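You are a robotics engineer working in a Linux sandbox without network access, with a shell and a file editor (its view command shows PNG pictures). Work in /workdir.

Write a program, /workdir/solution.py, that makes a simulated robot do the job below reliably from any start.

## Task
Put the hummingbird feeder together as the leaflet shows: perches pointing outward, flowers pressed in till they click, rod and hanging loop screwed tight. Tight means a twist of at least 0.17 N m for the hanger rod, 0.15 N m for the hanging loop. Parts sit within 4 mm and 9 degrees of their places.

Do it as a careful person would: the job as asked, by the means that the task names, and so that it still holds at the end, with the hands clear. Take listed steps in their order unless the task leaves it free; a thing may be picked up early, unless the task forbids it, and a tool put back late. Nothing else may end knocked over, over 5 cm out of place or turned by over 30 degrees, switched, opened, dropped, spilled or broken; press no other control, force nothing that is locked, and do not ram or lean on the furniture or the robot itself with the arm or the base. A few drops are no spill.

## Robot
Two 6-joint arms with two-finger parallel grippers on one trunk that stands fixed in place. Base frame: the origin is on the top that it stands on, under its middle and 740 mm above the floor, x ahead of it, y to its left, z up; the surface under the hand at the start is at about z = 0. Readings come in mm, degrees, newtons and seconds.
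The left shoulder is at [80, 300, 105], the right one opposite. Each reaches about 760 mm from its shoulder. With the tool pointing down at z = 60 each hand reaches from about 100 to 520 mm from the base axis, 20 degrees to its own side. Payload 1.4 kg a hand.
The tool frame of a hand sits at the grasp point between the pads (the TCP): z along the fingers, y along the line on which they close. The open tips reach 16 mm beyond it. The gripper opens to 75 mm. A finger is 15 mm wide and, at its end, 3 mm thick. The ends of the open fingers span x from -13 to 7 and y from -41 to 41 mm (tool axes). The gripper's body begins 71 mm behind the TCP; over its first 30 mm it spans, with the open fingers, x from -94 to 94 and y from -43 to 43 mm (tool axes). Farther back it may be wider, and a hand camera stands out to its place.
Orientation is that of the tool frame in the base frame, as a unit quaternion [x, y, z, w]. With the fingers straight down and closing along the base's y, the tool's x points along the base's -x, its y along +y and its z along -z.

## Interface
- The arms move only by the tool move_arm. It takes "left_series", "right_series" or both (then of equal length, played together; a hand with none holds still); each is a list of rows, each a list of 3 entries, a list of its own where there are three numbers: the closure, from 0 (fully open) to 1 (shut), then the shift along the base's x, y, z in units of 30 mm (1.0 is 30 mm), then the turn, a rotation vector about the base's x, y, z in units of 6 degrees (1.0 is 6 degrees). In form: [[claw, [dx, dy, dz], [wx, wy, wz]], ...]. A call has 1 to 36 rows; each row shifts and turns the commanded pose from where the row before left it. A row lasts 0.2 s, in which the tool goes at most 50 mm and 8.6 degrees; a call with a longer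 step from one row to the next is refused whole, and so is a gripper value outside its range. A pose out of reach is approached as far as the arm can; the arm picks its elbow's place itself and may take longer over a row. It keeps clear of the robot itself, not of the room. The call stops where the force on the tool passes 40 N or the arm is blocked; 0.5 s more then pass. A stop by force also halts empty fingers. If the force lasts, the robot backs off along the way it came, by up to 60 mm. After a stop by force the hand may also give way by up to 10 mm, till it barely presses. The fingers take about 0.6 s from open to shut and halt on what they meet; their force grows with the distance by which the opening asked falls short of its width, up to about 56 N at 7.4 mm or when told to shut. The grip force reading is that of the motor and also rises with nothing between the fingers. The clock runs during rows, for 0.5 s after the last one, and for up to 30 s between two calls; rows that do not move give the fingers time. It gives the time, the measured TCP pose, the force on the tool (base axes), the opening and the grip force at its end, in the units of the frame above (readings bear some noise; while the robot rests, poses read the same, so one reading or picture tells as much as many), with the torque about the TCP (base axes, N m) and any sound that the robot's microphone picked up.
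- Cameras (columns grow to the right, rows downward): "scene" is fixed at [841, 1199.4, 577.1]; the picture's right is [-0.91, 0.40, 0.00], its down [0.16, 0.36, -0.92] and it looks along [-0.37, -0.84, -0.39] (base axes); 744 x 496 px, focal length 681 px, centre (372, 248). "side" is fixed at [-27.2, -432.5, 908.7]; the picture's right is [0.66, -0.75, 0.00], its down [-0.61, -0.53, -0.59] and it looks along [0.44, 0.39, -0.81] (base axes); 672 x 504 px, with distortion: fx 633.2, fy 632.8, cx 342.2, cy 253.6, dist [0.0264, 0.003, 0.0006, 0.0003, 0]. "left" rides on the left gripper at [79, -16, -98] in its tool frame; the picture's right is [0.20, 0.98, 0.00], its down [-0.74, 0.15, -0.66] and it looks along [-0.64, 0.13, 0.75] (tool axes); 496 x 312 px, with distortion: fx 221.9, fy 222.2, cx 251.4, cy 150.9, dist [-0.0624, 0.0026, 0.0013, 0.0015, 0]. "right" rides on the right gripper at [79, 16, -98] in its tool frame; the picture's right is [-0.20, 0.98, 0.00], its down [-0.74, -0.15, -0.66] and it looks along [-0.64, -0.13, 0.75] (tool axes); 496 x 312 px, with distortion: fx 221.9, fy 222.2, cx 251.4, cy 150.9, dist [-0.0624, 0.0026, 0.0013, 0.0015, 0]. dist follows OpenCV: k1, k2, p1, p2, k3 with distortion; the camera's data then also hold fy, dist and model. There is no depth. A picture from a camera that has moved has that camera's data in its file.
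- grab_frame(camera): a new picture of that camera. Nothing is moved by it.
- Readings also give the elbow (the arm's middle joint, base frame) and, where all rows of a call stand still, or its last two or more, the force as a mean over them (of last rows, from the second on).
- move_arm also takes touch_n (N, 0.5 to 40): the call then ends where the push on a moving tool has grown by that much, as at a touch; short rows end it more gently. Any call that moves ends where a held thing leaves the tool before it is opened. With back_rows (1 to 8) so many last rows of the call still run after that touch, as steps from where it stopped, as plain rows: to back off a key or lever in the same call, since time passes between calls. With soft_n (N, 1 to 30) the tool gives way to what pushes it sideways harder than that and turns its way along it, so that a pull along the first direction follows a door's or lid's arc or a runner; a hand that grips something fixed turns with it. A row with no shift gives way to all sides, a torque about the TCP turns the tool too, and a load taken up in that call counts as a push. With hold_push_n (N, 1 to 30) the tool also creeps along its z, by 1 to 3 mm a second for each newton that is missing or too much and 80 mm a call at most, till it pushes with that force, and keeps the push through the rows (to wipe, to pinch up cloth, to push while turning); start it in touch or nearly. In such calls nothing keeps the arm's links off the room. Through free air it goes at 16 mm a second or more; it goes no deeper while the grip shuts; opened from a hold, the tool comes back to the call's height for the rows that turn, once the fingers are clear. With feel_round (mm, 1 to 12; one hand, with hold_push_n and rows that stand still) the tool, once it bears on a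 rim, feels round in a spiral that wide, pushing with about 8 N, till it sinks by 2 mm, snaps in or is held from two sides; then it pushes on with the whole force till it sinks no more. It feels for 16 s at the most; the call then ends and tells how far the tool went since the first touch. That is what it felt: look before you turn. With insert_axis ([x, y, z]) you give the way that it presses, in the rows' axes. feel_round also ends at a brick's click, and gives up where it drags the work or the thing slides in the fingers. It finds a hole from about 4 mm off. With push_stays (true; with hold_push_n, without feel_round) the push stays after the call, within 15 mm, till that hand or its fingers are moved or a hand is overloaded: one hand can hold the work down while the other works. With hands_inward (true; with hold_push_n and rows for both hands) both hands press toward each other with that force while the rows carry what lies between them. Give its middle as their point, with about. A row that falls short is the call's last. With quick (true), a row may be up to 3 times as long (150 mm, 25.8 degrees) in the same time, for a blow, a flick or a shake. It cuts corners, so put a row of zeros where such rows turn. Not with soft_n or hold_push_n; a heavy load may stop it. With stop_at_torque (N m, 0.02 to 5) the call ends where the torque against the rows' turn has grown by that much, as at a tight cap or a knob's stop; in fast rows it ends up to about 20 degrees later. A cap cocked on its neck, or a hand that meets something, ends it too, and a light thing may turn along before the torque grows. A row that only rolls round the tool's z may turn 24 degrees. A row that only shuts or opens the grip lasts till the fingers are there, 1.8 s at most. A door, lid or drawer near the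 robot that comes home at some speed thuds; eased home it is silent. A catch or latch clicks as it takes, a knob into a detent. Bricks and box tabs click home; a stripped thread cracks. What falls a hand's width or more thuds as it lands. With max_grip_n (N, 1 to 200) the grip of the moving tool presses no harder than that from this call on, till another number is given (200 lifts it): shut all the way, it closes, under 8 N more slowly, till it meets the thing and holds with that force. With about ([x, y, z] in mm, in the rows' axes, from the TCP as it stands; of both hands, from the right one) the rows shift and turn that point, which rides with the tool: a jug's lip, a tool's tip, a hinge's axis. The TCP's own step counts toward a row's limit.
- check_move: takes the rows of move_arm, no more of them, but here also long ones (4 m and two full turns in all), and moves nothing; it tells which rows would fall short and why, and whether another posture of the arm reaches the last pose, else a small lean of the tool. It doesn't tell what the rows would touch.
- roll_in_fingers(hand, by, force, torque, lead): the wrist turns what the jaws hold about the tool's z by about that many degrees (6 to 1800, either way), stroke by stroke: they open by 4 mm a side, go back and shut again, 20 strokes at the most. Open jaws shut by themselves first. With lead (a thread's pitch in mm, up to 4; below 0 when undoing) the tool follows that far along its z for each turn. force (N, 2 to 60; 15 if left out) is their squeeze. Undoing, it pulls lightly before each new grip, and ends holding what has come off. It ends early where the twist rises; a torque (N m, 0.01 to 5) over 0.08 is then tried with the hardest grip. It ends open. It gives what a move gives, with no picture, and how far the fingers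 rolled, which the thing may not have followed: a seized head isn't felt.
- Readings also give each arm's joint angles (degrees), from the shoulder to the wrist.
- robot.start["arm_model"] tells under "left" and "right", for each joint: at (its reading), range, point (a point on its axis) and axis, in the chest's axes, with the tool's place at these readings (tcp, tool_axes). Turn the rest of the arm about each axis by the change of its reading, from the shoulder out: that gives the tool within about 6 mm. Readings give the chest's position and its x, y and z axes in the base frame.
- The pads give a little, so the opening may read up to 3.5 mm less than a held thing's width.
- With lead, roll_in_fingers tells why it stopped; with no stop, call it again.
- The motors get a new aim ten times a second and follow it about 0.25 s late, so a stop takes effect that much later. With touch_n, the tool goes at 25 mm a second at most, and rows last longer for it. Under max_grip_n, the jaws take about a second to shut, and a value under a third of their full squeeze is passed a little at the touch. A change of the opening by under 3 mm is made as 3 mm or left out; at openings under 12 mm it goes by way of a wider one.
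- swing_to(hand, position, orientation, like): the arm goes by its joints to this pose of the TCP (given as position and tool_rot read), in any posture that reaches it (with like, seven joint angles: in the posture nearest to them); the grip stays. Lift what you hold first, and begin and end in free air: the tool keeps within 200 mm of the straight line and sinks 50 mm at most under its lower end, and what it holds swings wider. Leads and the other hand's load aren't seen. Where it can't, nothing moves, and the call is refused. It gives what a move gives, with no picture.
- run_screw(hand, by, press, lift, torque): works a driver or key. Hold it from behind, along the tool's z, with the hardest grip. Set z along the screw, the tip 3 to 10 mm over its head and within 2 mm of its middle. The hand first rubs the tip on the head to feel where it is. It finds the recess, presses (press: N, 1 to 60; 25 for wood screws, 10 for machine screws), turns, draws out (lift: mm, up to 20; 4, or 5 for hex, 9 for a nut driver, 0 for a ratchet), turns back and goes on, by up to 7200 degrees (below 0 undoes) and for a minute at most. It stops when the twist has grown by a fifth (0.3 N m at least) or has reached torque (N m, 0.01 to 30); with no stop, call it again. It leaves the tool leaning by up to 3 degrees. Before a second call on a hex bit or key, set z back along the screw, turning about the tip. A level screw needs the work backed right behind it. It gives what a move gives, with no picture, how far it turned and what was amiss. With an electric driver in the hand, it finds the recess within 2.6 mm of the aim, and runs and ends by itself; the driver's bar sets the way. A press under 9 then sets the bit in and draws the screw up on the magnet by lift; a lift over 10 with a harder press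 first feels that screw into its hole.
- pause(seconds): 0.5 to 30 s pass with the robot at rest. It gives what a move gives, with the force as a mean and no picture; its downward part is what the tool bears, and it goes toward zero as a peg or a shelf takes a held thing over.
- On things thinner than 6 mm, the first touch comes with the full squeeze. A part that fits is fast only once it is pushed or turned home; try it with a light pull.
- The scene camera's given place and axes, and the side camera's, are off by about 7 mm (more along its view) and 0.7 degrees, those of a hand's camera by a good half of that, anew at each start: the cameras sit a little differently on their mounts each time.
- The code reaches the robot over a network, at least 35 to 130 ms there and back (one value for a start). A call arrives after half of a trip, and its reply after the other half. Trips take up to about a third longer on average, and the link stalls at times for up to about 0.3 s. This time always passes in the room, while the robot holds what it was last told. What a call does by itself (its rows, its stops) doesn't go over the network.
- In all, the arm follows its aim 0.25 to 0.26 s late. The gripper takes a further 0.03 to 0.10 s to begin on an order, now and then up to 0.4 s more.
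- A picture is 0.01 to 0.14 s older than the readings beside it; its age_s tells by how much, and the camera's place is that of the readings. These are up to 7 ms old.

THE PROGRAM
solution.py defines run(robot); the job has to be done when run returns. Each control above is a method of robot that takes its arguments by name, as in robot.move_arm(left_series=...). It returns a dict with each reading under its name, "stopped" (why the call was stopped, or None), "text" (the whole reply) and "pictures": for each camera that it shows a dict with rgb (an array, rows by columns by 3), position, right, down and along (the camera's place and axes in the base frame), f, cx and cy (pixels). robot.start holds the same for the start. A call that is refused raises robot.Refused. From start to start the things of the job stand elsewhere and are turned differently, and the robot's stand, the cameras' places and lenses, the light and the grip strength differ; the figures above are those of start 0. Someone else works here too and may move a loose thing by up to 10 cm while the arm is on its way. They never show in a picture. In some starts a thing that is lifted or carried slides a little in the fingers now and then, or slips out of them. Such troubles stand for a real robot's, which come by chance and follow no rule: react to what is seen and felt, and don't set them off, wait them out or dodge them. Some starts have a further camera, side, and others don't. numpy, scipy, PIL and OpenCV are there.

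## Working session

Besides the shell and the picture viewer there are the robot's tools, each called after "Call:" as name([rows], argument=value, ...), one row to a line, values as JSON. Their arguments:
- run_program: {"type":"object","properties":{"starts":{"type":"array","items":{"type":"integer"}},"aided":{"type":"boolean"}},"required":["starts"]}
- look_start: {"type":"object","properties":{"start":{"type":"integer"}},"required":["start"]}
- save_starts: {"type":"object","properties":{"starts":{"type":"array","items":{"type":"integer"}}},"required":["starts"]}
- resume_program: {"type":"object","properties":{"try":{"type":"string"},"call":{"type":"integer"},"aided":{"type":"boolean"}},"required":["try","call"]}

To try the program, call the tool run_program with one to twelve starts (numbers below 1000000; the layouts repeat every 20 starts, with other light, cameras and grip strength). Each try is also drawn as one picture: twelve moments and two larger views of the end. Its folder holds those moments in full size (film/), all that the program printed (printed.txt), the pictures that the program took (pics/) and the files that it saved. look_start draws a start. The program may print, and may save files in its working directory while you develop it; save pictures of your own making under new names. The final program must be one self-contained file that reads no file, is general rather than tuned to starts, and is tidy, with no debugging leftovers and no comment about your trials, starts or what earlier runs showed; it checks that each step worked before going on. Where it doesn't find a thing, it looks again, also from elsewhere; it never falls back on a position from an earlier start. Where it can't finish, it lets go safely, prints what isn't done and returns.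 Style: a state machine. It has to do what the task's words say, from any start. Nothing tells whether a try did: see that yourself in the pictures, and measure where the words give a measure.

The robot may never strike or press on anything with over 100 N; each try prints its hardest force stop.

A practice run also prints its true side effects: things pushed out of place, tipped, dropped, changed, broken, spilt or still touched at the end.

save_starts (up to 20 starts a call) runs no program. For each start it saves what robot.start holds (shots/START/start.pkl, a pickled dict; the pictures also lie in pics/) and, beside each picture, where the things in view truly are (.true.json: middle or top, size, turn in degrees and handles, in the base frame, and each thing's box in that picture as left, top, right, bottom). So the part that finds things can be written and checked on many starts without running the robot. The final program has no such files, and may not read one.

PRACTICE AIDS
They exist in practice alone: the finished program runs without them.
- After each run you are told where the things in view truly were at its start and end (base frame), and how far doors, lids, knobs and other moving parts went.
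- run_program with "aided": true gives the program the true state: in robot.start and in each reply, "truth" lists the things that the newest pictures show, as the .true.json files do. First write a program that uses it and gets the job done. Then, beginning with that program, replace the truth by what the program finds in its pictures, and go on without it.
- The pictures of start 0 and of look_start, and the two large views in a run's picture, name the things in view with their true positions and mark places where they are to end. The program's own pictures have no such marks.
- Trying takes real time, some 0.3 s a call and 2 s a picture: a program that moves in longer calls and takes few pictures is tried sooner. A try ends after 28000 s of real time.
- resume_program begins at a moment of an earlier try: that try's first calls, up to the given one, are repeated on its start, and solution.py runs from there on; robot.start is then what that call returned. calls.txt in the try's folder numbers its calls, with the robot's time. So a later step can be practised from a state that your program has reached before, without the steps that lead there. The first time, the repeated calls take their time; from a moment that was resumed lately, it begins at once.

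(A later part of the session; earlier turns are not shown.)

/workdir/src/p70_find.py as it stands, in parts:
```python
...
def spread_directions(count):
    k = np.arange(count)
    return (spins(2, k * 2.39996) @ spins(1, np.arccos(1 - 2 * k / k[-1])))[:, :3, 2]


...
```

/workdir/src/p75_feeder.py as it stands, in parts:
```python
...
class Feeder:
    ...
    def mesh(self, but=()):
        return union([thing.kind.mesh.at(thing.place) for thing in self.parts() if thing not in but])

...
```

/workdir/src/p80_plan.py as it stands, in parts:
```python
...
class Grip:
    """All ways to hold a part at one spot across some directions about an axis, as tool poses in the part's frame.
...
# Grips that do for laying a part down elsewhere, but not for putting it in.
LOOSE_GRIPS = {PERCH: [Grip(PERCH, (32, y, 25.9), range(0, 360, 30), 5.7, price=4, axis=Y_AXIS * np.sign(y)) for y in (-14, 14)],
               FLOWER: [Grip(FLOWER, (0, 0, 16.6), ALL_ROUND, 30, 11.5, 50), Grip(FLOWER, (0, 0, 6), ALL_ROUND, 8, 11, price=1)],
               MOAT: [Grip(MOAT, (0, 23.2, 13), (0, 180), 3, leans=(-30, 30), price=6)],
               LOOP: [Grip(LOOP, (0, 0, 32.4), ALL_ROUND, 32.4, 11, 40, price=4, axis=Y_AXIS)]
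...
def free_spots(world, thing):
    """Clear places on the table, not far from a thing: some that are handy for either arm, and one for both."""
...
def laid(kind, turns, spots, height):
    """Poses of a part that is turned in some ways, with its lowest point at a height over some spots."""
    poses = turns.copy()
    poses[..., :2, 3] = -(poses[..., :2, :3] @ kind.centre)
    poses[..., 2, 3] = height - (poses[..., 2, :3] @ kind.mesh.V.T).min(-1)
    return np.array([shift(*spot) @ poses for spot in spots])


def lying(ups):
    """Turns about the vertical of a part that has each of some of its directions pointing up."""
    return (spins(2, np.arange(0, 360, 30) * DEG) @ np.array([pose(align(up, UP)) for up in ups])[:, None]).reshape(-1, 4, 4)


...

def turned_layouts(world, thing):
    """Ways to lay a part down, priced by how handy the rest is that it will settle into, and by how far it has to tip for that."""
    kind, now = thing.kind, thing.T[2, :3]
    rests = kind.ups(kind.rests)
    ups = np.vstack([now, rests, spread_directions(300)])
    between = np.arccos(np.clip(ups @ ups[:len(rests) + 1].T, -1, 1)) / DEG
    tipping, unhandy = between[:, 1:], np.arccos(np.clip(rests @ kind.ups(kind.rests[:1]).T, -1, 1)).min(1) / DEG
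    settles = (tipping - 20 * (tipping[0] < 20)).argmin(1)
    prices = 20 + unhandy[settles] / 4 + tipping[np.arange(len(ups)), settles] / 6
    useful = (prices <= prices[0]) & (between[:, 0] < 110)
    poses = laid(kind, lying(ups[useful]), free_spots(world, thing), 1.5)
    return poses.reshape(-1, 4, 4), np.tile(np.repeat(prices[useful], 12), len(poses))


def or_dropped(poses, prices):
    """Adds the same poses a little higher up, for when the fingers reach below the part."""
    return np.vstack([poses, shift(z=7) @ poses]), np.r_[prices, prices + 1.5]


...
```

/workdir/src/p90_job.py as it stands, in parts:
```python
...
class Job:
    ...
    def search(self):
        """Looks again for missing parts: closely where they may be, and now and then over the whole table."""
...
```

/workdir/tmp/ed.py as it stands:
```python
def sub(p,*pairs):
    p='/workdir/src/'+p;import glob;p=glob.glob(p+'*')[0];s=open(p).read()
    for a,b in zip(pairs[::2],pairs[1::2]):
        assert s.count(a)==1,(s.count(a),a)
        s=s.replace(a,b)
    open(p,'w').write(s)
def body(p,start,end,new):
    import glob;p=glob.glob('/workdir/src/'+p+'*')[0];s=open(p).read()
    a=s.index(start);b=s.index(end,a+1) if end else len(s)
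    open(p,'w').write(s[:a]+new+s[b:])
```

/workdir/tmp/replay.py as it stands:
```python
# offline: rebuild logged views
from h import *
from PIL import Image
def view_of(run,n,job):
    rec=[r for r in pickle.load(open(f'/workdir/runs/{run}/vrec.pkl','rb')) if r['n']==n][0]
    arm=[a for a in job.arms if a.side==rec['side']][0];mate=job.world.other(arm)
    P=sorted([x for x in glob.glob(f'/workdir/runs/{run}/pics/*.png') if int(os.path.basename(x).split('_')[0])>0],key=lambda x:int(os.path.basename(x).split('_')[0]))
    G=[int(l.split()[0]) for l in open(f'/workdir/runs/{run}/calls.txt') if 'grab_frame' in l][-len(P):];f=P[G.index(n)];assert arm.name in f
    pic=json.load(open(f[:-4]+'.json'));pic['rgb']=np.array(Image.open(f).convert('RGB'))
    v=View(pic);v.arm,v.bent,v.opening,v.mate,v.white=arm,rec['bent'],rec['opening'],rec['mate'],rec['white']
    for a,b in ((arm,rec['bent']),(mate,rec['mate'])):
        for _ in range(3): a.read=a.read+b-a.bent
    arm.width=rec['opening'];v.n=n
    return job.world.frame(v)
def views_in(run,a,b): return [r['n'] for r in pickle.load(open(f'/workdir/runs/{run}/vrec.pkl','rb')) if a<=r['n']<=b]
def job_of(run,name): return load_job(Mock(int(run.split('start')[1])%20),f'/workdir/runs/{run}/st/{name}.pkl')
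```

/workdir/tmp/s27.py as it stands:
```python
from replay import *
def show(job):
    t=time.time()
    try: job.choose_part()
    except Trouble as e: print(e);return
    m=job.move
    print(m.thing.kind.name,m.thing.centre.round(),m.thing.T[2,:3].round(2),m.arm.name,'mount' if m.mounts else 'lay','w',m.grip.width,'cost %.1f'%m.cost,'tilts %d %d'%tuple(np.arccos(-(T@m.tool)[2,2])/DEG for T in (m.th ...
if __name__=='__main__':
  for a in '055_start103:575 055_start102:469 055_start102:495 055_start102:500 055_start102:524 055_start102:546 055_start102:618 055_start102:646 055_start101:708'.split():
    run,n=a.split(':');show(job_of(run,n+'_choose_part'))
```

```bash
cd /workdir/tmp && head -30 ../src/p00* && python - <<'E'
from ed import *
body('p80','def turned_layouts(','def or_dropped(','''def toppling(mesh):
    """For many directions that may point up when a part is let go: the one that does once it is at rest, and how far its weight sinks."""
    corners, ups = mesh.V[mesh.F], spread_directions(3000)
    weight = np.average(corners.sum(1) / 4, 0, np.linalg.det(corners))
    height = ((weight - mesh.V) @ ups.T).max(0)
    away, near = cKDTree(ups).query(ups, 19)
    ends = near[np.arange(len(ups)), ((height[near] - height[:, None]) / (away + 1e-9)).argmin(1)]
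    for _ in range(8):
        ends = ends[ends]
    return ups, ups[ends], height - height[ends]


def turned_layouts(world, thing):
    """Ways to lay a part down, priced by how handy the rests are that it may topple into, and by how hard it falls."""
    kind, now = thing.kind, thing.T[2, :3]
    starts, ends, falls = toppling(kind.mesh)
    unhandy = np.arccos(np.clip(ends @ kind.ups(kind.rests[:1]).T, -1, 1)).min(1) / DEG
    ups = np.vstack([now, kind.ups(kind.rests), spread_directions(400)])
    chances = np.exp((ups @ starts.T - 1) / (9 * DEG) ** 2)
    prices = 20 + chances @ (unhandy / 4 + falls / 2) / chances.sum(1)
    useful = (prices <= prices[0]) & (ups @ now > np.cos(115 * DEG))
    poses = laid(kind, lying(ups[useful]), free_spots(world, thing), 1.5)
    return poses.reshape(-1, 4, 4), np.tile(np.repeat(prices[useful], 12), len(poses))


''')
sub('p80','''axis=Y_AXIS * np.sign(y)) for y in (-14, 14)],
''','''axis=Y_AXIS * np.sign(y)) for y in (-14, 14)]
               + [Grip(PERCH, (0, 0, 8), (0, 90, 180, 270), 8, squeeze=35, price=2)],
''')
E
grep -n "^from\|^import" ../src/p00*; grep -H "plan.* lay w" ../runs/05[0-6]*/log.txt ../runs/04[4-9]*/log.txt | awk '{for(i=1;i<=NF;i++) if($i=="cost" && $(i+1)>20) print}' | cut -c9-170 | grep -v start105
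```

```text
"""Assembles the hummingbird feeder with two soft arms and their hand cameras."""
import contextlib
import copy
import itertools

import cv2
import numpy as np
from scipy.optimize import least_squares
from scipy.spatial.transform import Rotation

cv2.setNumThreads(1)

# ---------------------------------------------------------------- rigid motions
DEG = np.pi / 180
X_AXIS, Y_AXIS, UP = np.eye(3)
DOWNWARD = np.diag([-1.0, 1.0, -1.0])


def rx(a):
    c, s = np.cos(a), np.sin(a)
    return np.array([[1, 0, 0], [0, c, -s], [0, s, c]])


def ry(a):
    c, s = np.cos(a), np.sin(a)
    return np.array([[c, 0, s], [0, 1, 0], [-s, 0, c]])


def rz(a):
    c, s = np.cos(a), np.sin(a)
2:import contextlib
3:import copy
4:import itertools
6:import cv2
7:import numpy as np
8:from scipy.optimize import least_squares
9:from scipy.spatial.transform import Rotation
052_start40/log.txt:  plan flower [275. 311.  10.] [ 0.  0. -1.] left lay w 8 cost 46.0 tilts 37 46 to [259. 118.  20.]
052_start40/log.txt:  plan flower [202. 278.  10.] [ 0. -0. -1.] left lay w 8 cost 46.1 tilts 37 46 to [259. 118.  20.]
052_start40/log.txt:  plan flower [255. 110.  15.] [ 0.37  0.93 -0.01] right lay w 30 cost 32.4 tilts 23 25 to [ 322. -334.    3.]
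052_start42/log.txt:  plan flower [458.  82.  22.] [ 0. -0. -1.] left lay w 30 cost 44.9 tilts 37 41 to [481. 230.  20.]
052_start42/log.txt:  plan moat [ 456. -468.   10.] [ 0. -0. -1.] right lay w 49.4 cost 66.2 tilts 7 7 to [ 268. -204.   21.]
053_start98/log.txt:  plan flower [490. 113.  10.] [-0. -0. -1.] left lay w 8 cost 46.8 tilts 37 57 to [354. 376.  19.]
053_start98/log.txt:  plan flower [363. 377.  15.] [-0.88  0.47  0.  ] left lay w 30 cost 34.6 tilts 15 33 to [360. 370.   3.]
053_start98/log.txt:  plan loop [ 554. -391.    8.] [ 0.16  0.97 -0.18] right lay w 19.7 cost 39.3 tilts 21 19 to [238. 145.  14.]
055_start102/log.txt:  plan flower [239.  31.  53.] [-0.  0. -1.] left lay w 30 cost 44.7 tilts 45 45 to [ 238. -164.   19.]
055_start102/log.txt:  plan rod [454. -32.  11.] [-0.86 -0.5  -0.09] left lay w 24.2 cost 31.5 tilts 25 41 to [502. 319.   8.]
055_start102/log.txt:  plan rod [533. 361.  10.] [ 0.99  0.12 -0.06] left lay w 24.2 cost 46.5 tilts 13 12 to [ 98. 163.  14.]
055_start102/log.txt:  plan rod [ 238. -156.   10.] [ 0.99  0.16 -0.05] left lay w 24.2 cost 30.6 tilts 26 37 to [117. 132.   8.]
055_start103/log.txt:  plan flower [217.  37.  10.] [ 0. -0.  1.] left lay w 30 cost 20.9 tilts 7 7 to [244. 139.   2.]
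055_start103/log.txt:  plan flower [201.  37.  10.] [ 0.65 -0.04  0.76] right lay w 30 cost 21.4 tilts 19 22 to [143. -64.   2.]
056_start103/log.txt:  plan perch [231.  94.  15.] [ 0.  0. -1.] left lay w 13.3 cost 54.9 tilts 0 56 to [227. 155.  32.]
056_start103/log.txt:  plan perch [136. -62.  15.] [ 0.  0. -1.] right lay w 13.3 cost 55.1 tilts 29 55 to [ 323. -229.   29.]
044_start0/log.txt:  plan flower [274. 312.  10.] [ 0.  0. -1.] left lay w 8 cost 39.8 tilts 37 51 to [ 335. -247.   17.]
044_start5/log.txt:  plan perch [304. 229.  15.] [ 0. -0. -1.] left lay w 13.3 cost 39.0 tilts 0 51 to [260. 245.  50.]
044_start5/log.txt:  plan perch [220. 265.  15.] [ 0.  0. -1.] left lay w 13.3 cost 42.1 tilts 14 44 to [143.  69.  46.]
044_start5/log.txt:  plan perch [156.  61.  15.] [ 0.  0. -1.] left lay w 13.3 cost 37.3 tilts 0 60 to [ 314. -220.   50.]
044_start5/log.txt:  plan perch [300. 445.  15.] [ 0.  0. -1.] left lay w 13.3 cost 34.1 tilts 22 61 to [ 316. -142.   44.]
044_start5/log.txt:  plan perch [ 313. -160.    5.] [-0.6 -0.   0.8] right lay w 13.3 cost 20.8 tilts 7 7 to [250. -86.   3.]
044_start5/log.txt:  plan perch [ 309. -161.    5.] [-0.6  0.   0.8] right lay w 13.3 cost 20.7 tilts 7 7 to [250. -86.   3.]
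044_start5/log.txt:  plan perch [406. -33.  15.] [ 0.  0. -1.] right lay w 13.3 cost 38.9 tilts 0 61 to [158. -27.  50.]
044_start5/log.txt:  plan perch [ 237. -105.    5.] [-0.6   0.01  0.8 ] left lay w 13.3 cost 21.0 tilts 15 14 to [148.  -3.   3.]
044_start5/log.txt:  plan perch [149. -26.   5.] [-0.6   0.01  0.8 ] left lay w 13.3 cost 20.8 tilts 7 7 to [148.  -3.   3.]
044_start5/log.txt:  plan perch [147. -26.   5.] [-0.61  0.    0.8 ] left lay w 13.3 cost 20.8 tilts 7 7 to [148.  -3.   3.]
044_start5/log.txt:  plan perch [149. -26.   5.] [-0.6  0.   0.8] left lay w 13.3 cost 20.8 tilts 8 7 to [148.  -3.   3.]
044_start5/log.txt:  plan perch [149. -25.   5.] [-0.6   0.01  0.8 ] left lay w 13.3 cost 20.8 tilts 8 7 to [148.  -3.   3.]
044_start5/log.txt:  plan perch [148. -25.   5.] [-0.6 -0.   0.8] left lay w 13.3 cost 20.8 tilts 7 7 to [148.  -3.   3.]
044_start5/log.txt:  plan perch [148. -26.   5.] [-0.6 -0.   0.8] left lay w 13.3 cost 20.8 tilts 7 7 to [148.  -3.   3.]
044_start5/log.txt:  plan perch [150. -25.   5.] [-0.61  0.01  0.8 ] left lay w 13.3 cost 20.8 tilts 7 7 to [148.  -3.   3.]
048_start14/log.txt:  plan perch [566. 457.  12.] [ 0.3  -0.92  0.26] left lay w 5.7 cost 34.8 tilts 22 56 to [347. -93.   4.]
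048_start14/log.txt:  plan loop [ 431. -292.    7.] [ 0.02 -0.97 -0.22] right lay w 5.1 cost 22.8 tilts 2 6 to [306. -51.  14.]
049_start5/log.txt:  plan perch [304. 229.  15.] [ 0. -0. -1.] left lay w 13.3 cost 38.5 tilts 0 47 to [144.  66.  46.]
049_start5/log.txt:  plan perch [135.  58.  15.] [ 0. -0. -1.] right lay w 13.3 cost 38.3 tilts 0 47 to [ 317. -230.   46.]
049_start5/log.txt:  plan perch [ 320. -242.   15.] [ 0.  0. -1.] right lay w 13.3 cost 38.0 tilts 30 33 to [232.  94.  45.]
049_start9/log.txt:  plan flower [268. 166.  10.] [ 0.  0. -1.] left lay w 8 cost 42.3 tilts 37 38 to [151. -34.  23.]
```

```bash
cd /workdir/tmp && sed -i 's/^from scipy.spatial.transform import Rotation/from scipy.spatial import cKDTree\nfrom scipy.spatial.transform import Rotation/' ../src/p00* && cat > s31.py <<'E'
from s27 import *
import re
for f in sorted(glob.glob('/workdir/runs/05[2-6]*/log.txt')):
    run=f.split('/')[-2];k=0
    for l in open(f):
        if l.startswith('choose_part'): n=l.split()[2]
        m=re.search(r'plan .* lay w .* cost ([\d.]+)',l)
        if m and float(m[1])>20 and k<4:
            k+=1;print(run,n,l.strip()[:110]);print('      ',end='')
            try: show(job_of(run,n+'_choose_part'))
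            except Exception as e: print('ERR',repr(e))
E
timeout 570 python s31.py
```

```text
052_start40 432 plan flower [275. 311.  10.] [ 0.  0. -1.] left lay w 8 cost 46.0 tilts 37 46 to [259. 118.  20.]
      flower [275. 311.  10.] [ 0.  0. -1.] left lay w 8 cost 50.9 tilts 37 55 to [256. 118.  18.] [ 0.23  0.97 -0.05] 3s
052_start40 448 plan flower [202. 278.  10.] [ 0. -0. -1.] left lay w 8 cost 46.1 tilts 37 46 to [259. 118.  20.]
      flower [202. 278.  10.] [ 0. -0. -1.] left lay w 8 cost 51.2 tilts 37 55 to [256. 118.  18.] [ 0.23  0.97 -0.05] 2s
052_start40 472 plan flower [255. 110.  15.] [ 0.37  0.93 -0.01] right lay w 30 cost 32.4 tilts 23 25 to [ 322. -334.    3.]
      flower [255. 110.  15.] [ 0.37  0.93 -0.01] right lay w 30 cost 33.3 tilts 23 19 to [ 323. -348.    5.] [0.19 0.72 0.67] 1s
052_start42 438 plan flower [458.  82.  22.] [ 0. -0. -1.] left lay w 30 cost 44.9 tilts 37 41 to [481. 230.  20.]
      flower [458.  82.  22.] [ 0. -0. -1.] left lay w 30 cost 49.3 tilts 44 49 to [476. 211.  17.] [-0.52  0.85  0.04] 3s
052_start42 710 plan moat [ 456. -468.   10.] [ 0. -0. -1.] right lay w 49.4 cost 66.2 tilts 7 7 to [ 268. -204.   21.]
      moat [ 456. -468.   10.] [ 0. -0. -1.] right lay w 49.4 cost 47.5 tilts 45 52 to [ 289. -383.   33.] [-0.96  0.23  0.13] 3s
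053_start98 397 plan flower [490. 113.  10.] [-0. -0. -1.] left lay w 8 cost 46.8 tilts 37 57 to [354. 376.  19.]
      flower [490. 113.  10.] [-0. -0. -1.] left lay w 8 cost 51.5 tilts 37 60 to [354. 377.  16.] [-0.78  0.62 -0.  ] 2s
053_start98 420 plan flower [363. 377.  15.] [-0.88  0.47  0.  ] left lay w 30 cost 34.6 tilts 15 33 to [360. 370.   3.]
      flower [363. 377.  15.] [-0.88  0.47  0.  ] left lay w 30 cost 34.1 tilts 14 27 to [358. 369.   8.] [-0.8   0.17  0.57] 1s
053_start98 703 plan loop [ 554. -391.    8.] [ 0.16  0.97 -0.18] right lay w 19.7 cost 39.3 tilts 21 19 to [238. 145.  14.]
      loop [ 554. -391.    8.] [ 0.16  0.97 -0.18] right lay w 19.7 cost 39.3 tilts 21 19 to [238. 145.  14.] [ 0.1   0.97 -0.2 ] 1s
055_start102 401 plan flower [239.  31.  53.] [-0.  0. -1.] left lay w 30 cost 44.7 tilts 45 45 to [ 238. -164.   19.]
      flower [239.  31.  53.] [-0.  0. -1.] left lay w 30 cost 49.3 tilts 45 51 to [ 240. -161.   16.] [ 0.36 -0.93  0.06] 6s
055_start102 495 plan rod [454. -32.  11.] [-0.86 -0.5  -0.09] left lay w 24.2 cost 31.5 tilts 25 41 to [502. 319.   8.]
      rod [454. -32.  11.] [-0.86 -0.5  -0.09] left mount w 7.5 cost 10.7 tilts 31 67 to [268.  -9.  60.] [-0. -0.  1.] 0s
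055_start102 524 plan rod [533. 361.  10.] [ 0.99  0.12 -0.06] left lay w 24.2 cost 46.5 tilts 13 12 to [ 98. 163.  14.]
      rod [533. 361.  10.] [ 0.99  0.12 -0.06] left lay w 24.2 cost 48.7 tilts 13 15 to [451. 248.  14.] [1.   0.07 0.  ] 2s
055_start102 618 plan rod [ 238. -156.   10.] [ 0.99  0.16 -0.05] left lay w 24.2 cost 30.6 tilts 26 37 to [117. 132.   8.]
      rod [ 238. -156.   10.] [ 0.99  0.16 -0.05] left mount w 7.5 cost 7.7 tilts 26 67 to [267. -11.  59.] [ 0. -0.  1.] 0s
055_start103 304 plan flower [217.  37.  10.] [ 0. -0.  1.] left lay w 30 cost 20.9 tilts 7 7 to [244. 139.   2.]
      perch [216.  26.   5.] [-0.6   0.01  0.8 ] left lay w 8 cost 13.6 tilts 30 29 to [246. 166.   3.] [-0.61  0.    0.79] 0s
055_start103 319 plan flower [201.  37.  10.] [ 0.65 -0.04  0.76] right lay w 30 cost 21.4 tilts 19 22 to [143. -64.   2.]
      flower [201.  37.  10.] [ 0.65 -0.04  0.76] right lay w 30 cost 28.2 tilts 19 22 to [143. -64.   2.] [-0. -0.  1.] 1s
055_start105 210 plan perch [304. 229.  15.] [ 0.  0. -1.] left lay w 13.3 cost 54.9 tilts 0 56 to [140.  99.  32.]
      perch [304. 229.  15.] [ 0.  0. -1.] left lay w 8 cost 38.7 tilts 45 56 to [251. 267.  38.] [-0.98  0.02  0.19] 1s
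055_start105 232 plan perch [130.  56.  15.] [ 0.  0. -1.] left lay w 13.3 cost 38.5 tilts 37 47 to [248. 114.  44.]
      perch [130.  56.  15.] [ 0.  0. -1.] left lay w 8 cost 39.9 tilts 45 50 to [130.  80.  36.] [-0.99 -0.11  0.09] 1s
055_start105 236 plan perch [130.  55.  15.] [ 0.  0. -1.] left lay w 13.3 cost 54.9 tilts 14 63 to [ 298. -213.   25.]
      perch [130.  55.  15.] [ 0.  0. -1.] left lay w 8 cost 39.8 tilts 45 50 to [130.  80.  36.] [-0.99 -0.11  0.09] 1s
055_start105 260 plan perch [244.  78.  15.] [ 0.  0. -1.] right lay w 13.3 cost 39.8 tilts 30 51 to [242.  88.  44.]
      perch [244.  78.  15.] [ 0.  0. -1.] left lay w 8 cost 38.9 tilts 45 50 to [130.  84.  36.] [-0.99 -0.11  0.09] 1s
056_start103 264 plan perch [231.  94.  15.] [ 0.  0. -1.] left lay w 13.3 cost 54.9 tilts 0 56 to [227. 155.  32.]
      perch [231.  94.  15.] [ 0.  0. -1.] left lay w 8 cost 38.8 tilts 45 56 to [240. 158.  38.] [-0.98  0.02  0.19] 1s
056_start103 292 plan perch [136. -62.  15.] [ 0.  0. -1.] right lay w 13.3 cost 55.1 tilts 29 55 to [ 323. -229.   29.]
      perch [136. -62.  15.] [ 0.  0. -1.] left lay w 8 cost 53.4 tilts 37 80 to [ 336. -219.   48.] [-0.97 -0.24 -0.02] 1s
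056_start105 184 plan perch [304. 228.  15.] [ 0.  0. -1.] left lay w 13.3 cost 54.9 tilts 0 56 to [ 298. -217.   32.]
      perch [304. 228.  15.] [ 0.  0. -1.] left lay w 8 cost 38.6 tilts 45 56 to [251. 267.  38.] [-0.98  0.02  0.19] 1s
056_start105 210 plan perch [ 326. -239.   15.] [ 0. -0. -1.] right lay w 13.3 cost 55.3 tilts 0 64 to [ 305. -243.   35.]
      perch [ 326. -239.   15.] [ 0. -0. -1.] right lay w 8 cost 39.6 tilts 45 56 to [ 279. -309.   38.] [-0.98  0.02  0.19] 1s
056_start105 235 plan perch [ 325. -219.   15.] [ 0. -0. -1.] right lay w 13.3 cost 55.3 tilts 0 64 to [ 305. -239.   35.]
      perch [ 325. -219.   15.] [ 0. -0. -1.] right lay w 8 cost 39.5 tilts 45 56 to [ 279. -305.   38.] [-0.98  0.02  0.19] 1s
056_start105 260 plan perch [ 295. -227.   15.] [ 0. -0. -1.] right lay w 13.3 cost 45.8 tilts 15 71 to [259. 236.  52.]
      perch [ 295. -227.   15.] [ 0. -0. -1.] left lay w 8 cost 41.0 tilts 45 56 to [251. 267.  38.] [-0.98  0.02  0.19] 1s
```

```bash
cd /workdir && awk '/^take_thread/{n++} n==1||n==2' runs/056_start103/log.txt | grep -v "^    fit" | cut -c1-200 | sed -n '1,12p;100,150p'
```

```text
take_thread call 618 t 1329
   grip 40 -> 40.1 g 0.0
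   line err [ 1.7 -0.1  0.5] F [-0.2  0.3  1. ] 
screw call 622 t 1340
   grip 0 -> 23.2 g 34.4
   swing to 115 at 115 F [-2.3 -3.7 -1.9] Mz 0.05 z 74.9 off [-0.2 -2.3] r lean 17
   grip 40 -> 40.3 g 0.0
   swing to 165 at 165 F [0.9 2.6 0. ] Mz -0.02 z 77.9 off [1.2 0.8] r lean 17
  truth [337.0, -44.0, 113.0] -12.0 0 mine [336.6 -44.5 113.4] rod-basin 218 loop-rod 0 basin 130
screw call 627 t 1349
   grip 0 -> 23.0 g 38.9
   swing to 115 at 116 F [-2.4 -2.5  0.2] Mz 0.02 z 78.1 off [-0.1 -1.1] r lean 17
screw call 702 t 1489
   grip 0 -> 22.9 g 37.9
   swing to 115 at 116 F [-2.6 -3.3 -0.1] Mz 0.04 z 76.1 off [-0.1 -1. ] r lean 17
   grip 40 -> 40.0 g 0.0
   swing to 165 at 165 F [1.  2.7 0.2] Mz -0.02 z 76.1 off [0.9 1.1] r lean 17
  truth [337.0, -43.0, 111.0] -79.0 0 mine [336.9 -43.2 111.3] rod-basin 151 loop-rod 67 basin 130
screw call 707 t 1499
   grip 0 -> 22.9 g 38.1
  STOP stopped in row 4 (right hand): the torque grew by the amount asked; the commanded pose is now the me ([1.1, 0.8, 1.6], [0.39, -0.05, 0.0], [55.0, 21.9, 0.0, 94.1, 65.1, 106.4, -98.9])
   grip 40 -> 40.0 g 0.1
   swing to 165 at 167 F [0.8 2.3 0.3] Mz -0.04 z 76.2 off [-0.4 -0.4] r lean 17
  truth [338.0, -43.0, 111.0] -91.0 0 mine [337.1 -43.3 110.9] rod-basin 139 loop-rod 79 basin 130
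screw call 712 t 1505
   grip 0 -> 22.9 g 34.8
  STOP stopped in row 3 (right hand): the torque grew by the amount asked; the commanded pose is now the me ([0.6, 1.3, 3.0], [0.29, 0.1, -0.04], [54.6, 17.6, 0.0, 100.1, 60.2, 105.9, -109.3])
   grip 40 -> 40.0 g 0.0
   swing to 165 at 167 F [1.2 2.8 0.3] Mz -0.01 z 76.0 off [-1.   0.3] r lean 17
  truth [338.0, -43.0, 111.0] -96.0 0 mine [337.1 -43.3 110.8] rod-basin 134 loop-rod 84 basin 130
screw call 717 t 1511
   grip 0 -> 23.0 g 33.7
  STOP stopped in row 4 (right hand): the torque grew by the amount asked; the commanded pose is now the me ([1.5, 2.0, 0.9], [0.26, 0.1, -0.01], [55.2, 20.6, 0.0, 96.0, 63.6, 106.3, -101.1])
   grip 40 -> 40.0 g 0.0
  truth [338.0, -43.0, 111.0] -107.0 0 mine [335.9 -41.9 107.8] rod-basin 123 loop-rod 95 basin 130
tighten call 721 t 1516
   swing to 165 at 167 F [ 0.4  2.1 -0.8] Mz -0.04 z 77.4 off [-0.8 -1.1] r lean 17
   swing to 159 at 162 F [-1.2 -2.3 -0.6] Mz 0.04 z 77.4 off [1.3 0.6] r lean 17
   grip 0 -> 23.0 g 56.6
   press 10 F [-0.3 -0.2 10.9] 
   swing to 153 at 156 F [-0.6 -1.5  9.8] Mz 0.07 z 78.5 off [ 1.2 -0.8] r lean 17
   swing to 147 at 150 F [-1.2 -2.4  9.9] Mz 0.02 z 78.2 off [ 1.2 -0.9] r lean 17
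   swing to 141 at 144 F [-0.7 -2.9 10.4] Mz 0.09 z 78.3 off [ 1.  -1.1] r lean 17
   swing to 135 at 138 F [-0.9 -1.9 11.7] Mz 0.05 z 77.9 off [ 0.8 -1.2] r lean 17
   swing to 129 at 132 F [-1.6 -2.8 10.4] Mz 0.06 z 77.8 off [ 1.1 -1.4] r lean 17
   press 0 F [-1.2  0.5  1.6] 
   grip 40 -> 40.0 g 0.1
  truth [338.0, -43.0, 111.0] -136.0 0 mine [335.8 -41.8 111.3] rod-basin 94 loop-rod 124 basin 130
take_thread call 734 t 1536
   grip 40 -> 40.0 g 0.1
   line err [-1.  -0.3 -1.2] F [-0.4  0.4  1.2] 
screw call 738 t 1545
   grip 0 -> 23.0 g 33.8
   swing to 120 at 123 F [-2.9 -3.2 -1.3] Mz 0.03 z 73.6 off [-1.2 -0.2] r lean 17
   grip 40 -> 40.1 g 0.0
   swing to 165 at 167 F [1.3 2.5 0.4] Mz -0.03 z 75.8 off [-0.5 -0.5] r lean 17
  truth [338.0, -43.0, 111.0] 180.0 0 mine [337.3 -43.3 111.2] rod-basin 50 loop-rod 168 basin 130
screw call 743 t 1554
   grip 0 -> 22.9 g 34.0
  STOP stopped in row 4 (right hand): the torque grew by the amount asked; the commanded pose is now the me ([1.6, 1.1, 0.4], [0.36, 0.06, -0.05], [54.6, 18.4, 0.0, 98.9, 61.3, 105.7, -107.8])
   grip 40 -> 40.0 g 0.0
   swing to 165 at 167 F [1.1 2.3 0.2] Mz -0.01 z 76.8 off [-0.8  1. ] r lean 17
  truth [338.0, -43.0, 111.0] 173.0 0 mine [337.4 -42.7 110.6] rod-basin 43 loop-rod 175 basin 130
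```

Call:
run_program(starts=[25,45,20,58,65,23], aided=true)

```text
start 25: the program ran to its end; ended at 1031 s after 511 calls; force stops 0; side effects: none; picture: runs/057_start25/film.png
truly, at the start (base frame, mm): feeder basin middle [413.0, 41.0, 34.0], turned -87.0 degrees; feeder cover middle [196.0, -75.0, 10.0], turned 156.0 degrees; bird perch middle [173.0, 216.0, 6.0], turned -86.0 degrees; bird perch middle [487.0, 278.0, 6.0], turned 153.0 degrees; bird perch middle [255.0, 100.0, 6.0], turned 28.0 degrees; bird perch middle [304.0, 228.0, 15.0], turned 17.0 degrees; ant moat middle [429.0, -136.0, 10.0], turned -144.0 degrees; feeding flower middle [231.0, 169.0, 11.0], turned 93.0 degrees; feeding flower middle [434.0, 438.0, 11.0], turned 146.0 degrees; feeding flower middle [278.0, 337.0, 11.0], turned 141.0 degrees; feeding flower middle [275.0, 401.0, 11.0], turned 22.0 degrees; hanger rod middle [470.0, -210.0, 66.0], turned -90.0 degrees; hanging loop middle [402.0, -362.0, 8.0], turned 140.0 degrees; leaflet middle [668.0, 95.0, 133.0], turned -95.0 degrees
truly, at the end (base frame, mm): feeder basin middle [329.0, 7.0, 34.0], turned -102.0 degrees; feeder cover middle [196.0, -75.0, 10.0], turned 156.0 degrees; bird perch middle [308.0, -91.0, 24.0], turned -103.0 degrees; bird perch middle [231.0, 28.0, 24.0], turned 168.0 degrees; bird perch middle [427.0, -14.0, 24.0], turned -12.0 degrees; bird perch middle [308.0, 227.0, 15.0], turned 13.0 degrees; ant moat middle [429.0, -136.0, 10.0], turned -144.0 degrees; feeding flower middle [231.0, 169.0, 11.0], turned 93.0 degrees; feeding flower middle [434.0, 438.0, 11.0], turned 146.0 degrees; feeding flower middle [278.0, 337.0, 11.0], turned 141.0 degrees; feeding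 flower middle [275.0, 401.0, 11.0], turned 22.0 degrees; hanger rod middle [470.0, -210.0, 66.0], turned -90.0 degrees; hanging loop middle [402.0, -362.0, 8.0], turned 140.0 degrees
perch 1 is on
perch 2 is on
perch 3 is on
grasp: the fingers did not close on the perch as they should
grasp: the fingers did not close on the perch as they should
grasp: the fingers did not close on the perch as they should
grasp: the fingers did not close on the perch as they should
grasp: the fingers did not close on the perch as they should
grasp: the fingers did not close on the perch as they should
grasp: the fingers did not close on the perch as they should
grasp: the fingers did not close on the perch as they should
grasp: the fingers did not close on the perch as they should
grasp: the fingers did not close on the perch as they should
grasp: the fingers did not close on the perch as they should
grasp: the fingers did not close on the perch as they should
grasp: the fingers did not close on the perch as they should
not done: perch, cover, flower, rod, moat, loop

start 45: the program ran to its end; ended at 973 s after 475 calls; force stops 0; side effects: none; picture: runs/057_start45/film.png
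truly, at the start (base frame, mm): feeder basin middle [413.0, 41.0, 34.0], turned -87.0 degrees; feeder cover middle [196.0, -75.0, 10.0], turned 156.0 degrees; bird perch middle [173.0, 216.0, 6.0], turned -86.0 degrees; bird perch middle [487.0, 278.0, 6.0], turned 153.0 degrees; bird perch middle [255.0, 100.0, 6.0], turned 28.0 degrees; bird perch middle [304.0, 228.0, 15.0], turned 17.0 degrees; ant moat middle [429.0, -136.0, 10.0], turned -144.0 degrees; feeding flower middle [231.0, 169.0, 11.0], turned 93.0 degrees; feeding flower middle [434.0, 438.0, 11.0], turned 146.0 degrees; feeding flower middle [278.0, 337.0, 11.0], turned 141.0 degrees; feeding flower middle [275.0, 401.0, 11.0], turned 22.0 degrees; hanger rod middle [470.0, -210.0, 66.0], turned -90.0 degrees; hanging loop middle [402.0, -362.0, 8.0], turned 140.0 degrees; leaflet middle [668.0, 95.0, 133.0], turned -95.0 degrees
truly, at the end (base frame, mm): feeder basin middle [331.0, 11.0, 34.0], turned -100.0 degrees; feeder cover middle [196.0, -75.0, 10.0], turned 156.0 degrees; bird perch middle [312.0, -88.0, 24.0], turned -101.0 degrees; bird perch middle [232.0, 29.0, 24.0], turned 170.0 degrees; bird perch middle [430.0, -7.0, 24.0], turned -10.0 degrees; bird perch middle [306.0, 225.0, 15.0], turned 19.0 degrees; ant moat middle [429.0, -136.0, 10.0], turned -144.0 degrees; feeding flower middle [231.0, 169.0, 11.0], turned 93.0 degrees; feeding flower middle [434.0, 438.0, 11.0], turned 146.0 degrees; feeding flower middle [278.0, 337.0, 11.0], turned 141.0 degrees; feeding flower middle [275.0, 401.0, 11.0], turned 22.0 degrees; hanger rod middle [470.0, -210.0, 66.0], turned -90.0 degrees; hanging loop middle [402.0, -362.0, 8.0], turned 140.0 degrees
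approach: the basin is not as it was seen
perch 1 is on
perch 2 is on
perch 3 is on
grasp: the fingers did not close on the perch as they should
grasp: the fingers did not close on the perch as they should
grasp: the fingers did not close on the perch as they should
grasp: the fingers did not close on the perch as they should
grasp: the fingers did not close on the perch as they should
grasp: the fingers did not close on the perch as they should
grasp: the fingers did not close on the perch as they should
grasp: the fingers did not close on the perch as they should
grasp: the fingers did not close on the perch as they should
grasp: the fingers did not close on the perch as they should
grasp: the fingers did not close on the perch as they should
grasp: the fingers did not close on the perch as they should
grasp: the fingers did not close on the perch as they should
not done: perch, cover, flower, rod, moat, loop

start 20: the program ran to its end; ended at 2087 s after 916 calls; force stops 0; side effects: none; picture: runs/057_start20/film.png
truly, at the start (base frame, mm): feeder basin middle [428.0, 37.0, 34.0], turned -9.0 degrees; feeder cover middle [224.0, -247.0, 10.0], turned -66.0 degrees; bird perch middle [593.0, 464.0, 6.0], turned 56.0 degrees; bird perch middle [498.0, 214.0, 6.0], turned 81.0 degrees; bird perch middle [168.0, 180.0, 6.0], turned 112.0 degrees; bird perch middle [178.0, 259.0, 6.0], turned 154.0 degrees; ant moat middle [504.0, -377.0, 16.0], turned 89.0 degrees; feeding flower middle [265.0, 126.0, 11.0], turned -150.0 degrees; feeding flower middle [234.0, 53.0, 11.0], turned -84.0 degrees; feeding flower middle [502.0, 318.0, 11.0], turned -155.0 degrees; feeding flower middle [275.0, 313.0, 11.0], turned -56.0 degrees; hanger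 rod middle [470.0, -210.0, 66.0], turned -90.0 degrees; hanging loop middle [510.0, -124.0, 8.0], turned 135.0 degrees; leaflet middle [672.0, 12.0, 133.0], turned -92.0 degrees
truly, at the end (base frame, mm): feeder basin middle [239.0, -59.0, 34.0], turned -55.0 degrees; feeder cover middle [238.0, -59.0, 44.0], turned -57.0 degrees; bird perch middle [181.0, 23.0, 24.0], turned 125.0 degrees; bird perch middle [321.0, -2.0, 24.0], turned 35.0 degrees; bird perch middle [296.0, -142.0, 24.0], turned -55.0 degrees; bird perch middle [156.0, -116.0, 24.0], turned -145.0 degrees; ant moat middle [239.0, -60.0, 139.0], turned -161.0 degrees; feeding flower middle [211.0, -17.0, 40.0], turned -156.0 degrees; feeding flower middle [266.0, -101.0, 40.0], turned -80.0 degrees; feeding flower middle [280.0, -32.0, 40.0], turned 144.0 degrees; feeding flower middle [197.0, -87.0, 40.0], turned -156.0 degrees; hanger rod middle [239.0, -59.0, 107.0], turned -88.0 degrees; hanging loop middle [239.0, -60.0, 174.0], turned -76.0 degrees
perch 1 is on
perch 2 is on
perch 3 is on
perch 4 is on
cover 1 is on
flower 1 is on
flower 2 is on
flower 3 is on
grasp: the flower is not as it was seen
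approach: the flower is not as it was seen
grasp: the flower is not as it was seen
grasp: the flower is not as it was seen
grasp: the flower is not as it was seen
flower 4 is on
rod 1 is on
rod is tight, at about 0.42 N m
moat 1 is on
loop 1 is on
loop is tight, at about 0.40 N m
the feeder is together

start 58: the program ran to its end; ended at 1972 s after 883 calls; force stops 0; side effects: none; picture: runs/057_start58/film.png
truly, at the start (base frame, mm): feeder basin middle [381.0, -61.0, 34.0], turned -13.0 degrees; feeder cover middle [232.0, -403.0, 10.0], turned 19.0 degrees; bird perch middle [205.0, 286.0, 6.0], turned -45.0 degrees; bird perch middle [496.0, 338.0, 6.0], turned -138.0 degrees; bird perch middle [412.0, 350.0, 6.0], turned -39.0 degrees; bird perch middle [565.0, 201.0, 6.0], turned 44.0 degrees; ant moat middle [329.0, -227.0, 10.0], turned -139.0 degrees; feeding flower middle [297.0, 185.0, 11.0], turned 80.0 degrees; feeding flower middle [465.0, 268.0, 11.0], turned -76.0 degrees; feeding flower middle [281.0, 94.0, 11.0], turned -1.0 degrees; feeding flower middle [490.0, 113.0, 11.0], turned 47.0 degrees; hanger rod middle [470.0, -310.0, 66.0], turned -90.0 degrees; hanging loop middle [556.0, -391.0, 8.0], turned 50.0 degrees; leaflet middle [609.0, -86.0, 133.0], turned -89.0 degrees
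truly, at the end (base frame, mm): feeder basin middle [240.0, -32.0, 34.0], turned 16.0 degrees; feeder cover middle [240.0, -32.0, 44.0], turned 107.0 degrees; bird perch middle [337.0, -4.0, 24.0], turned 16.0 degrees; bird perch middle [144.0, -61.0, 24.0], turned -164.0 degrees; bird perch middle [268.0, -129.0, 24.0], turned -74.0 degrees; bird perch middle [212.0, 64.0, 24.0], turned 106.0 degrees; ant moat middle [241.0, -33.0, 139.0], turned -74.0 degrees; feeding flower middle [225.0, 15.0, 40.0], turned 73.0 degrees; feeding flower middle [288.0, -17.0, 40.0], turned -85.0 degrees; feeding flower middle [192.0, -47.0, 40.0], turned 3.0 degrees; feeding flower middle [255.0, -80.0, 40.0], turned 159.0 degrees; hanger rod middle [240.0, -32.0, 107.0], turned -78.0 degrees; hanging loop middle [240.0, -32.0, 174.0], turned 173.0 degrees
perch 1 is on
perch 2 is on
perch 3 is on
perch 4 is on
cover 1 is on
flower 1 is on
flower 2 is on
flower 3 is on
flower 4 is on
rod 1 is on
rod is tight, at about 0.44 N m
moat 1 is on
push_home: the loop is not seen well in the fingers
loop 1 is on
loop is tight, at about 0.44 N m
the feeder is together

start 65: the program ran to its end; ended at 943 s after 459 calls; force stops 0; side effects: none; picture: runs/057_start65/film.png
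truly, at the start (base frame, mm): feeder basin middle [413.0, 41.0, 34.0], turned -87.0 degrees; feeder cover middle [196.0, -75.0, 10.0], turned 156.0 degrees; bird perch middle [173.0, 216.0, 6.0], turned -86.0 degrees; bird perch middle [487.0, 278.0, 6.0], turned 153.0 degrees; bird perch middle [255.0, 100.0, 6.0], turned 28.0 degrees; bird perch middle [304.0, 228.0, 15.0], turned 17.0 degrees; ant moat middle [429.0, -136.0, 10.0], turned -144.0 degrees; feeding flower middle [231.0, 169.0, 11.0], turned 93.0 degrees; feeding flower middle [434.0, 438.0, 11.0], turned 146.0 degrees; feeding flower middle [278.0, 337.0, 11.0], turned 141.0 degrees; feeding flower middle [275.0, 401.0, 11.0], turned 22.0 degrees; hanger rod middle [470.0, -210.0, 66.0], turned -90.0 degrees; hanging loop middle [402.0, -362.0, 8.0], turned 140.0 degrees; leaflet middle [668.0, 95.0, 133.0], turned -95.0 degrees
truly, at the end (base frame, mm): feeder basin middle [328.0, 7.0, 34.0], turned -103.0 degrees; feeder cover middle [196.0, -75.0, 10.0], turned 156.0 degrees; bird perch middle [306.0, -90.0, 24.0], turned -103.0 degrees; bird perch middle [230.0, 29.0, 24.0], turned 167.0 degrees; bird perch middle [426.0, -14.0, 24.0], turned -13.0 degrees; bird perch middle [306.0, 231.0, 15.0], turned 21.0 degrees; ant moat middle [429.0, -136.0, 10.0], turned -144.0 degrees; feeding flower middle [231.0, 169.0, 11.0], turned 93.0 degrees; feeding flower middle [434.0, 438.0, 11.0], turned 146.0 degrees; feeding flower middle [278.0, 337.0, 11.0], turned 141.0 degrees; feeding flower middle [275.0, 401.0, 11.0], turned 22.0 degrees; hanger rod middle [470.0, -210.0, 66.0], turned -90.0 degrees; hanging loop middle [402.0, -362.0, 8.0], turned 140.0 degrees
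perch 1 is on
perch 2 is on
perch 3 is on
grasp: the fingers did not close on the perch as they should
grasp: the fingers did not close on the perch as they should
grasp: the fingers did not close on the perch as they should
grasp: the fingers did not close on the perch as they should
grasp: the fingers did not close on the perch as they should
grasp: the fingers did not close on the perch as they should
grasp: the fingers did not close on the perch as they should
grasp: the fingers did not close on the perch as they should
grasp: the fingers did not close on the perch as they should
grasp: the fingers did not close on the perch as they should
grasp: the fingers did not close on the perch as they should
grasp: the fingers did not close on the perch as they should
grasp: the fingers did not close on the perch as they should
not done: perch, cover, flower, rod, moat, loop

start 23: the program ran to its end; ended at 1823 s after 891 calls; force stops 0; side effects: none; picture: runs/057_start23/film.png
truly, at the start (base frame, mm): feeder basin middle [417.0, -127.0, 34.0], turned 173.0 degrees; feeder cover middle [297.0, -401.0, 10.0], turned 176.0 degrees; bird perch middle [156.0, 252.0, 6.0], turned -139.0 degrees; bird perch middle [172.0, 192.0, 6.0], turned 65.0 degrees; bird perch middle [333.0, 72.0, 14.0], turned -18.0 degrees; bird perch middle [224.0, -67.0, 6.0], turned 135.0 degrees; ant moat middle [529.0, -478.0, 10.0], turned 34.0 degrees; feeding flower middle [475.0, 303.0, 11.0], turned -72.0 degrees; feeding flower middle [465.0, 161.0, 11.0], turned 39.0 degrees; feeding flower middle [463.0, 59.0, 11.0], turned 14.0 degrees; feeding flower middle [217.0, 37.0, 11.0], turned -5.0 degrees; hanger rod middle [470.0, -310.0, 66.0], turned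 -90.0 degrees; hanging loop middle [248.0, -168.0, 8.0], turned -12.0 degrees; leaflet middle [669.0, -3.0, 133.0], turned -94.0 degrees
truly, at the end (base frame, mm): feeder basin middle [340.0, -37.0, 34.0], turned 128.0 degrees; feeder cover middle [340.0, -37.0, 44.0], turned -142.0 degrees; bird perch middle [279.0, 42.0, 24.0], turned 128.0 degrees; bird perch middle [261.0, -98.0, 24.0], turned -142.0 degrees; bird perch middle [402.0, -116.0, 24.0], turned -52.0 degrees; bird perch middle [420.0, 24.0, 24.0], turned 38.0 degrees; ant moat middle [341.0, -38.0, 139.0], turned 67.0 degrees; feeding flower middle [300.0, -67.0, 40.0], turned -92.0 degrees; feeding flower middle [379.0, -6.0, 40.0], turned 34.0 degrees; feeding flower middle [370.0, -76.0, 40.0], turned 9.0 degrees; feeding flower middle [309.0, 3.0, 40.0], turned -7.0 degrees; hanger rod middle [340.0, -37.0, 107.0], turned -71.0 degrees; hanging loop middle [341.0, -36.0, 174.0], turned 40.0 degrees
perch 1 is on
perch 2 is on
perch 3 is on
perch 4 is on
cover 1 is on
flower 1 is on
flower 2 is on
flower 3 is on
flower 4 is on
rod 1 is on
rod is tight, at about 0.37 N m
moat 1 is on
loop 1 is on
loop is tight, at about 0.40 N m
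the feeder is together
```

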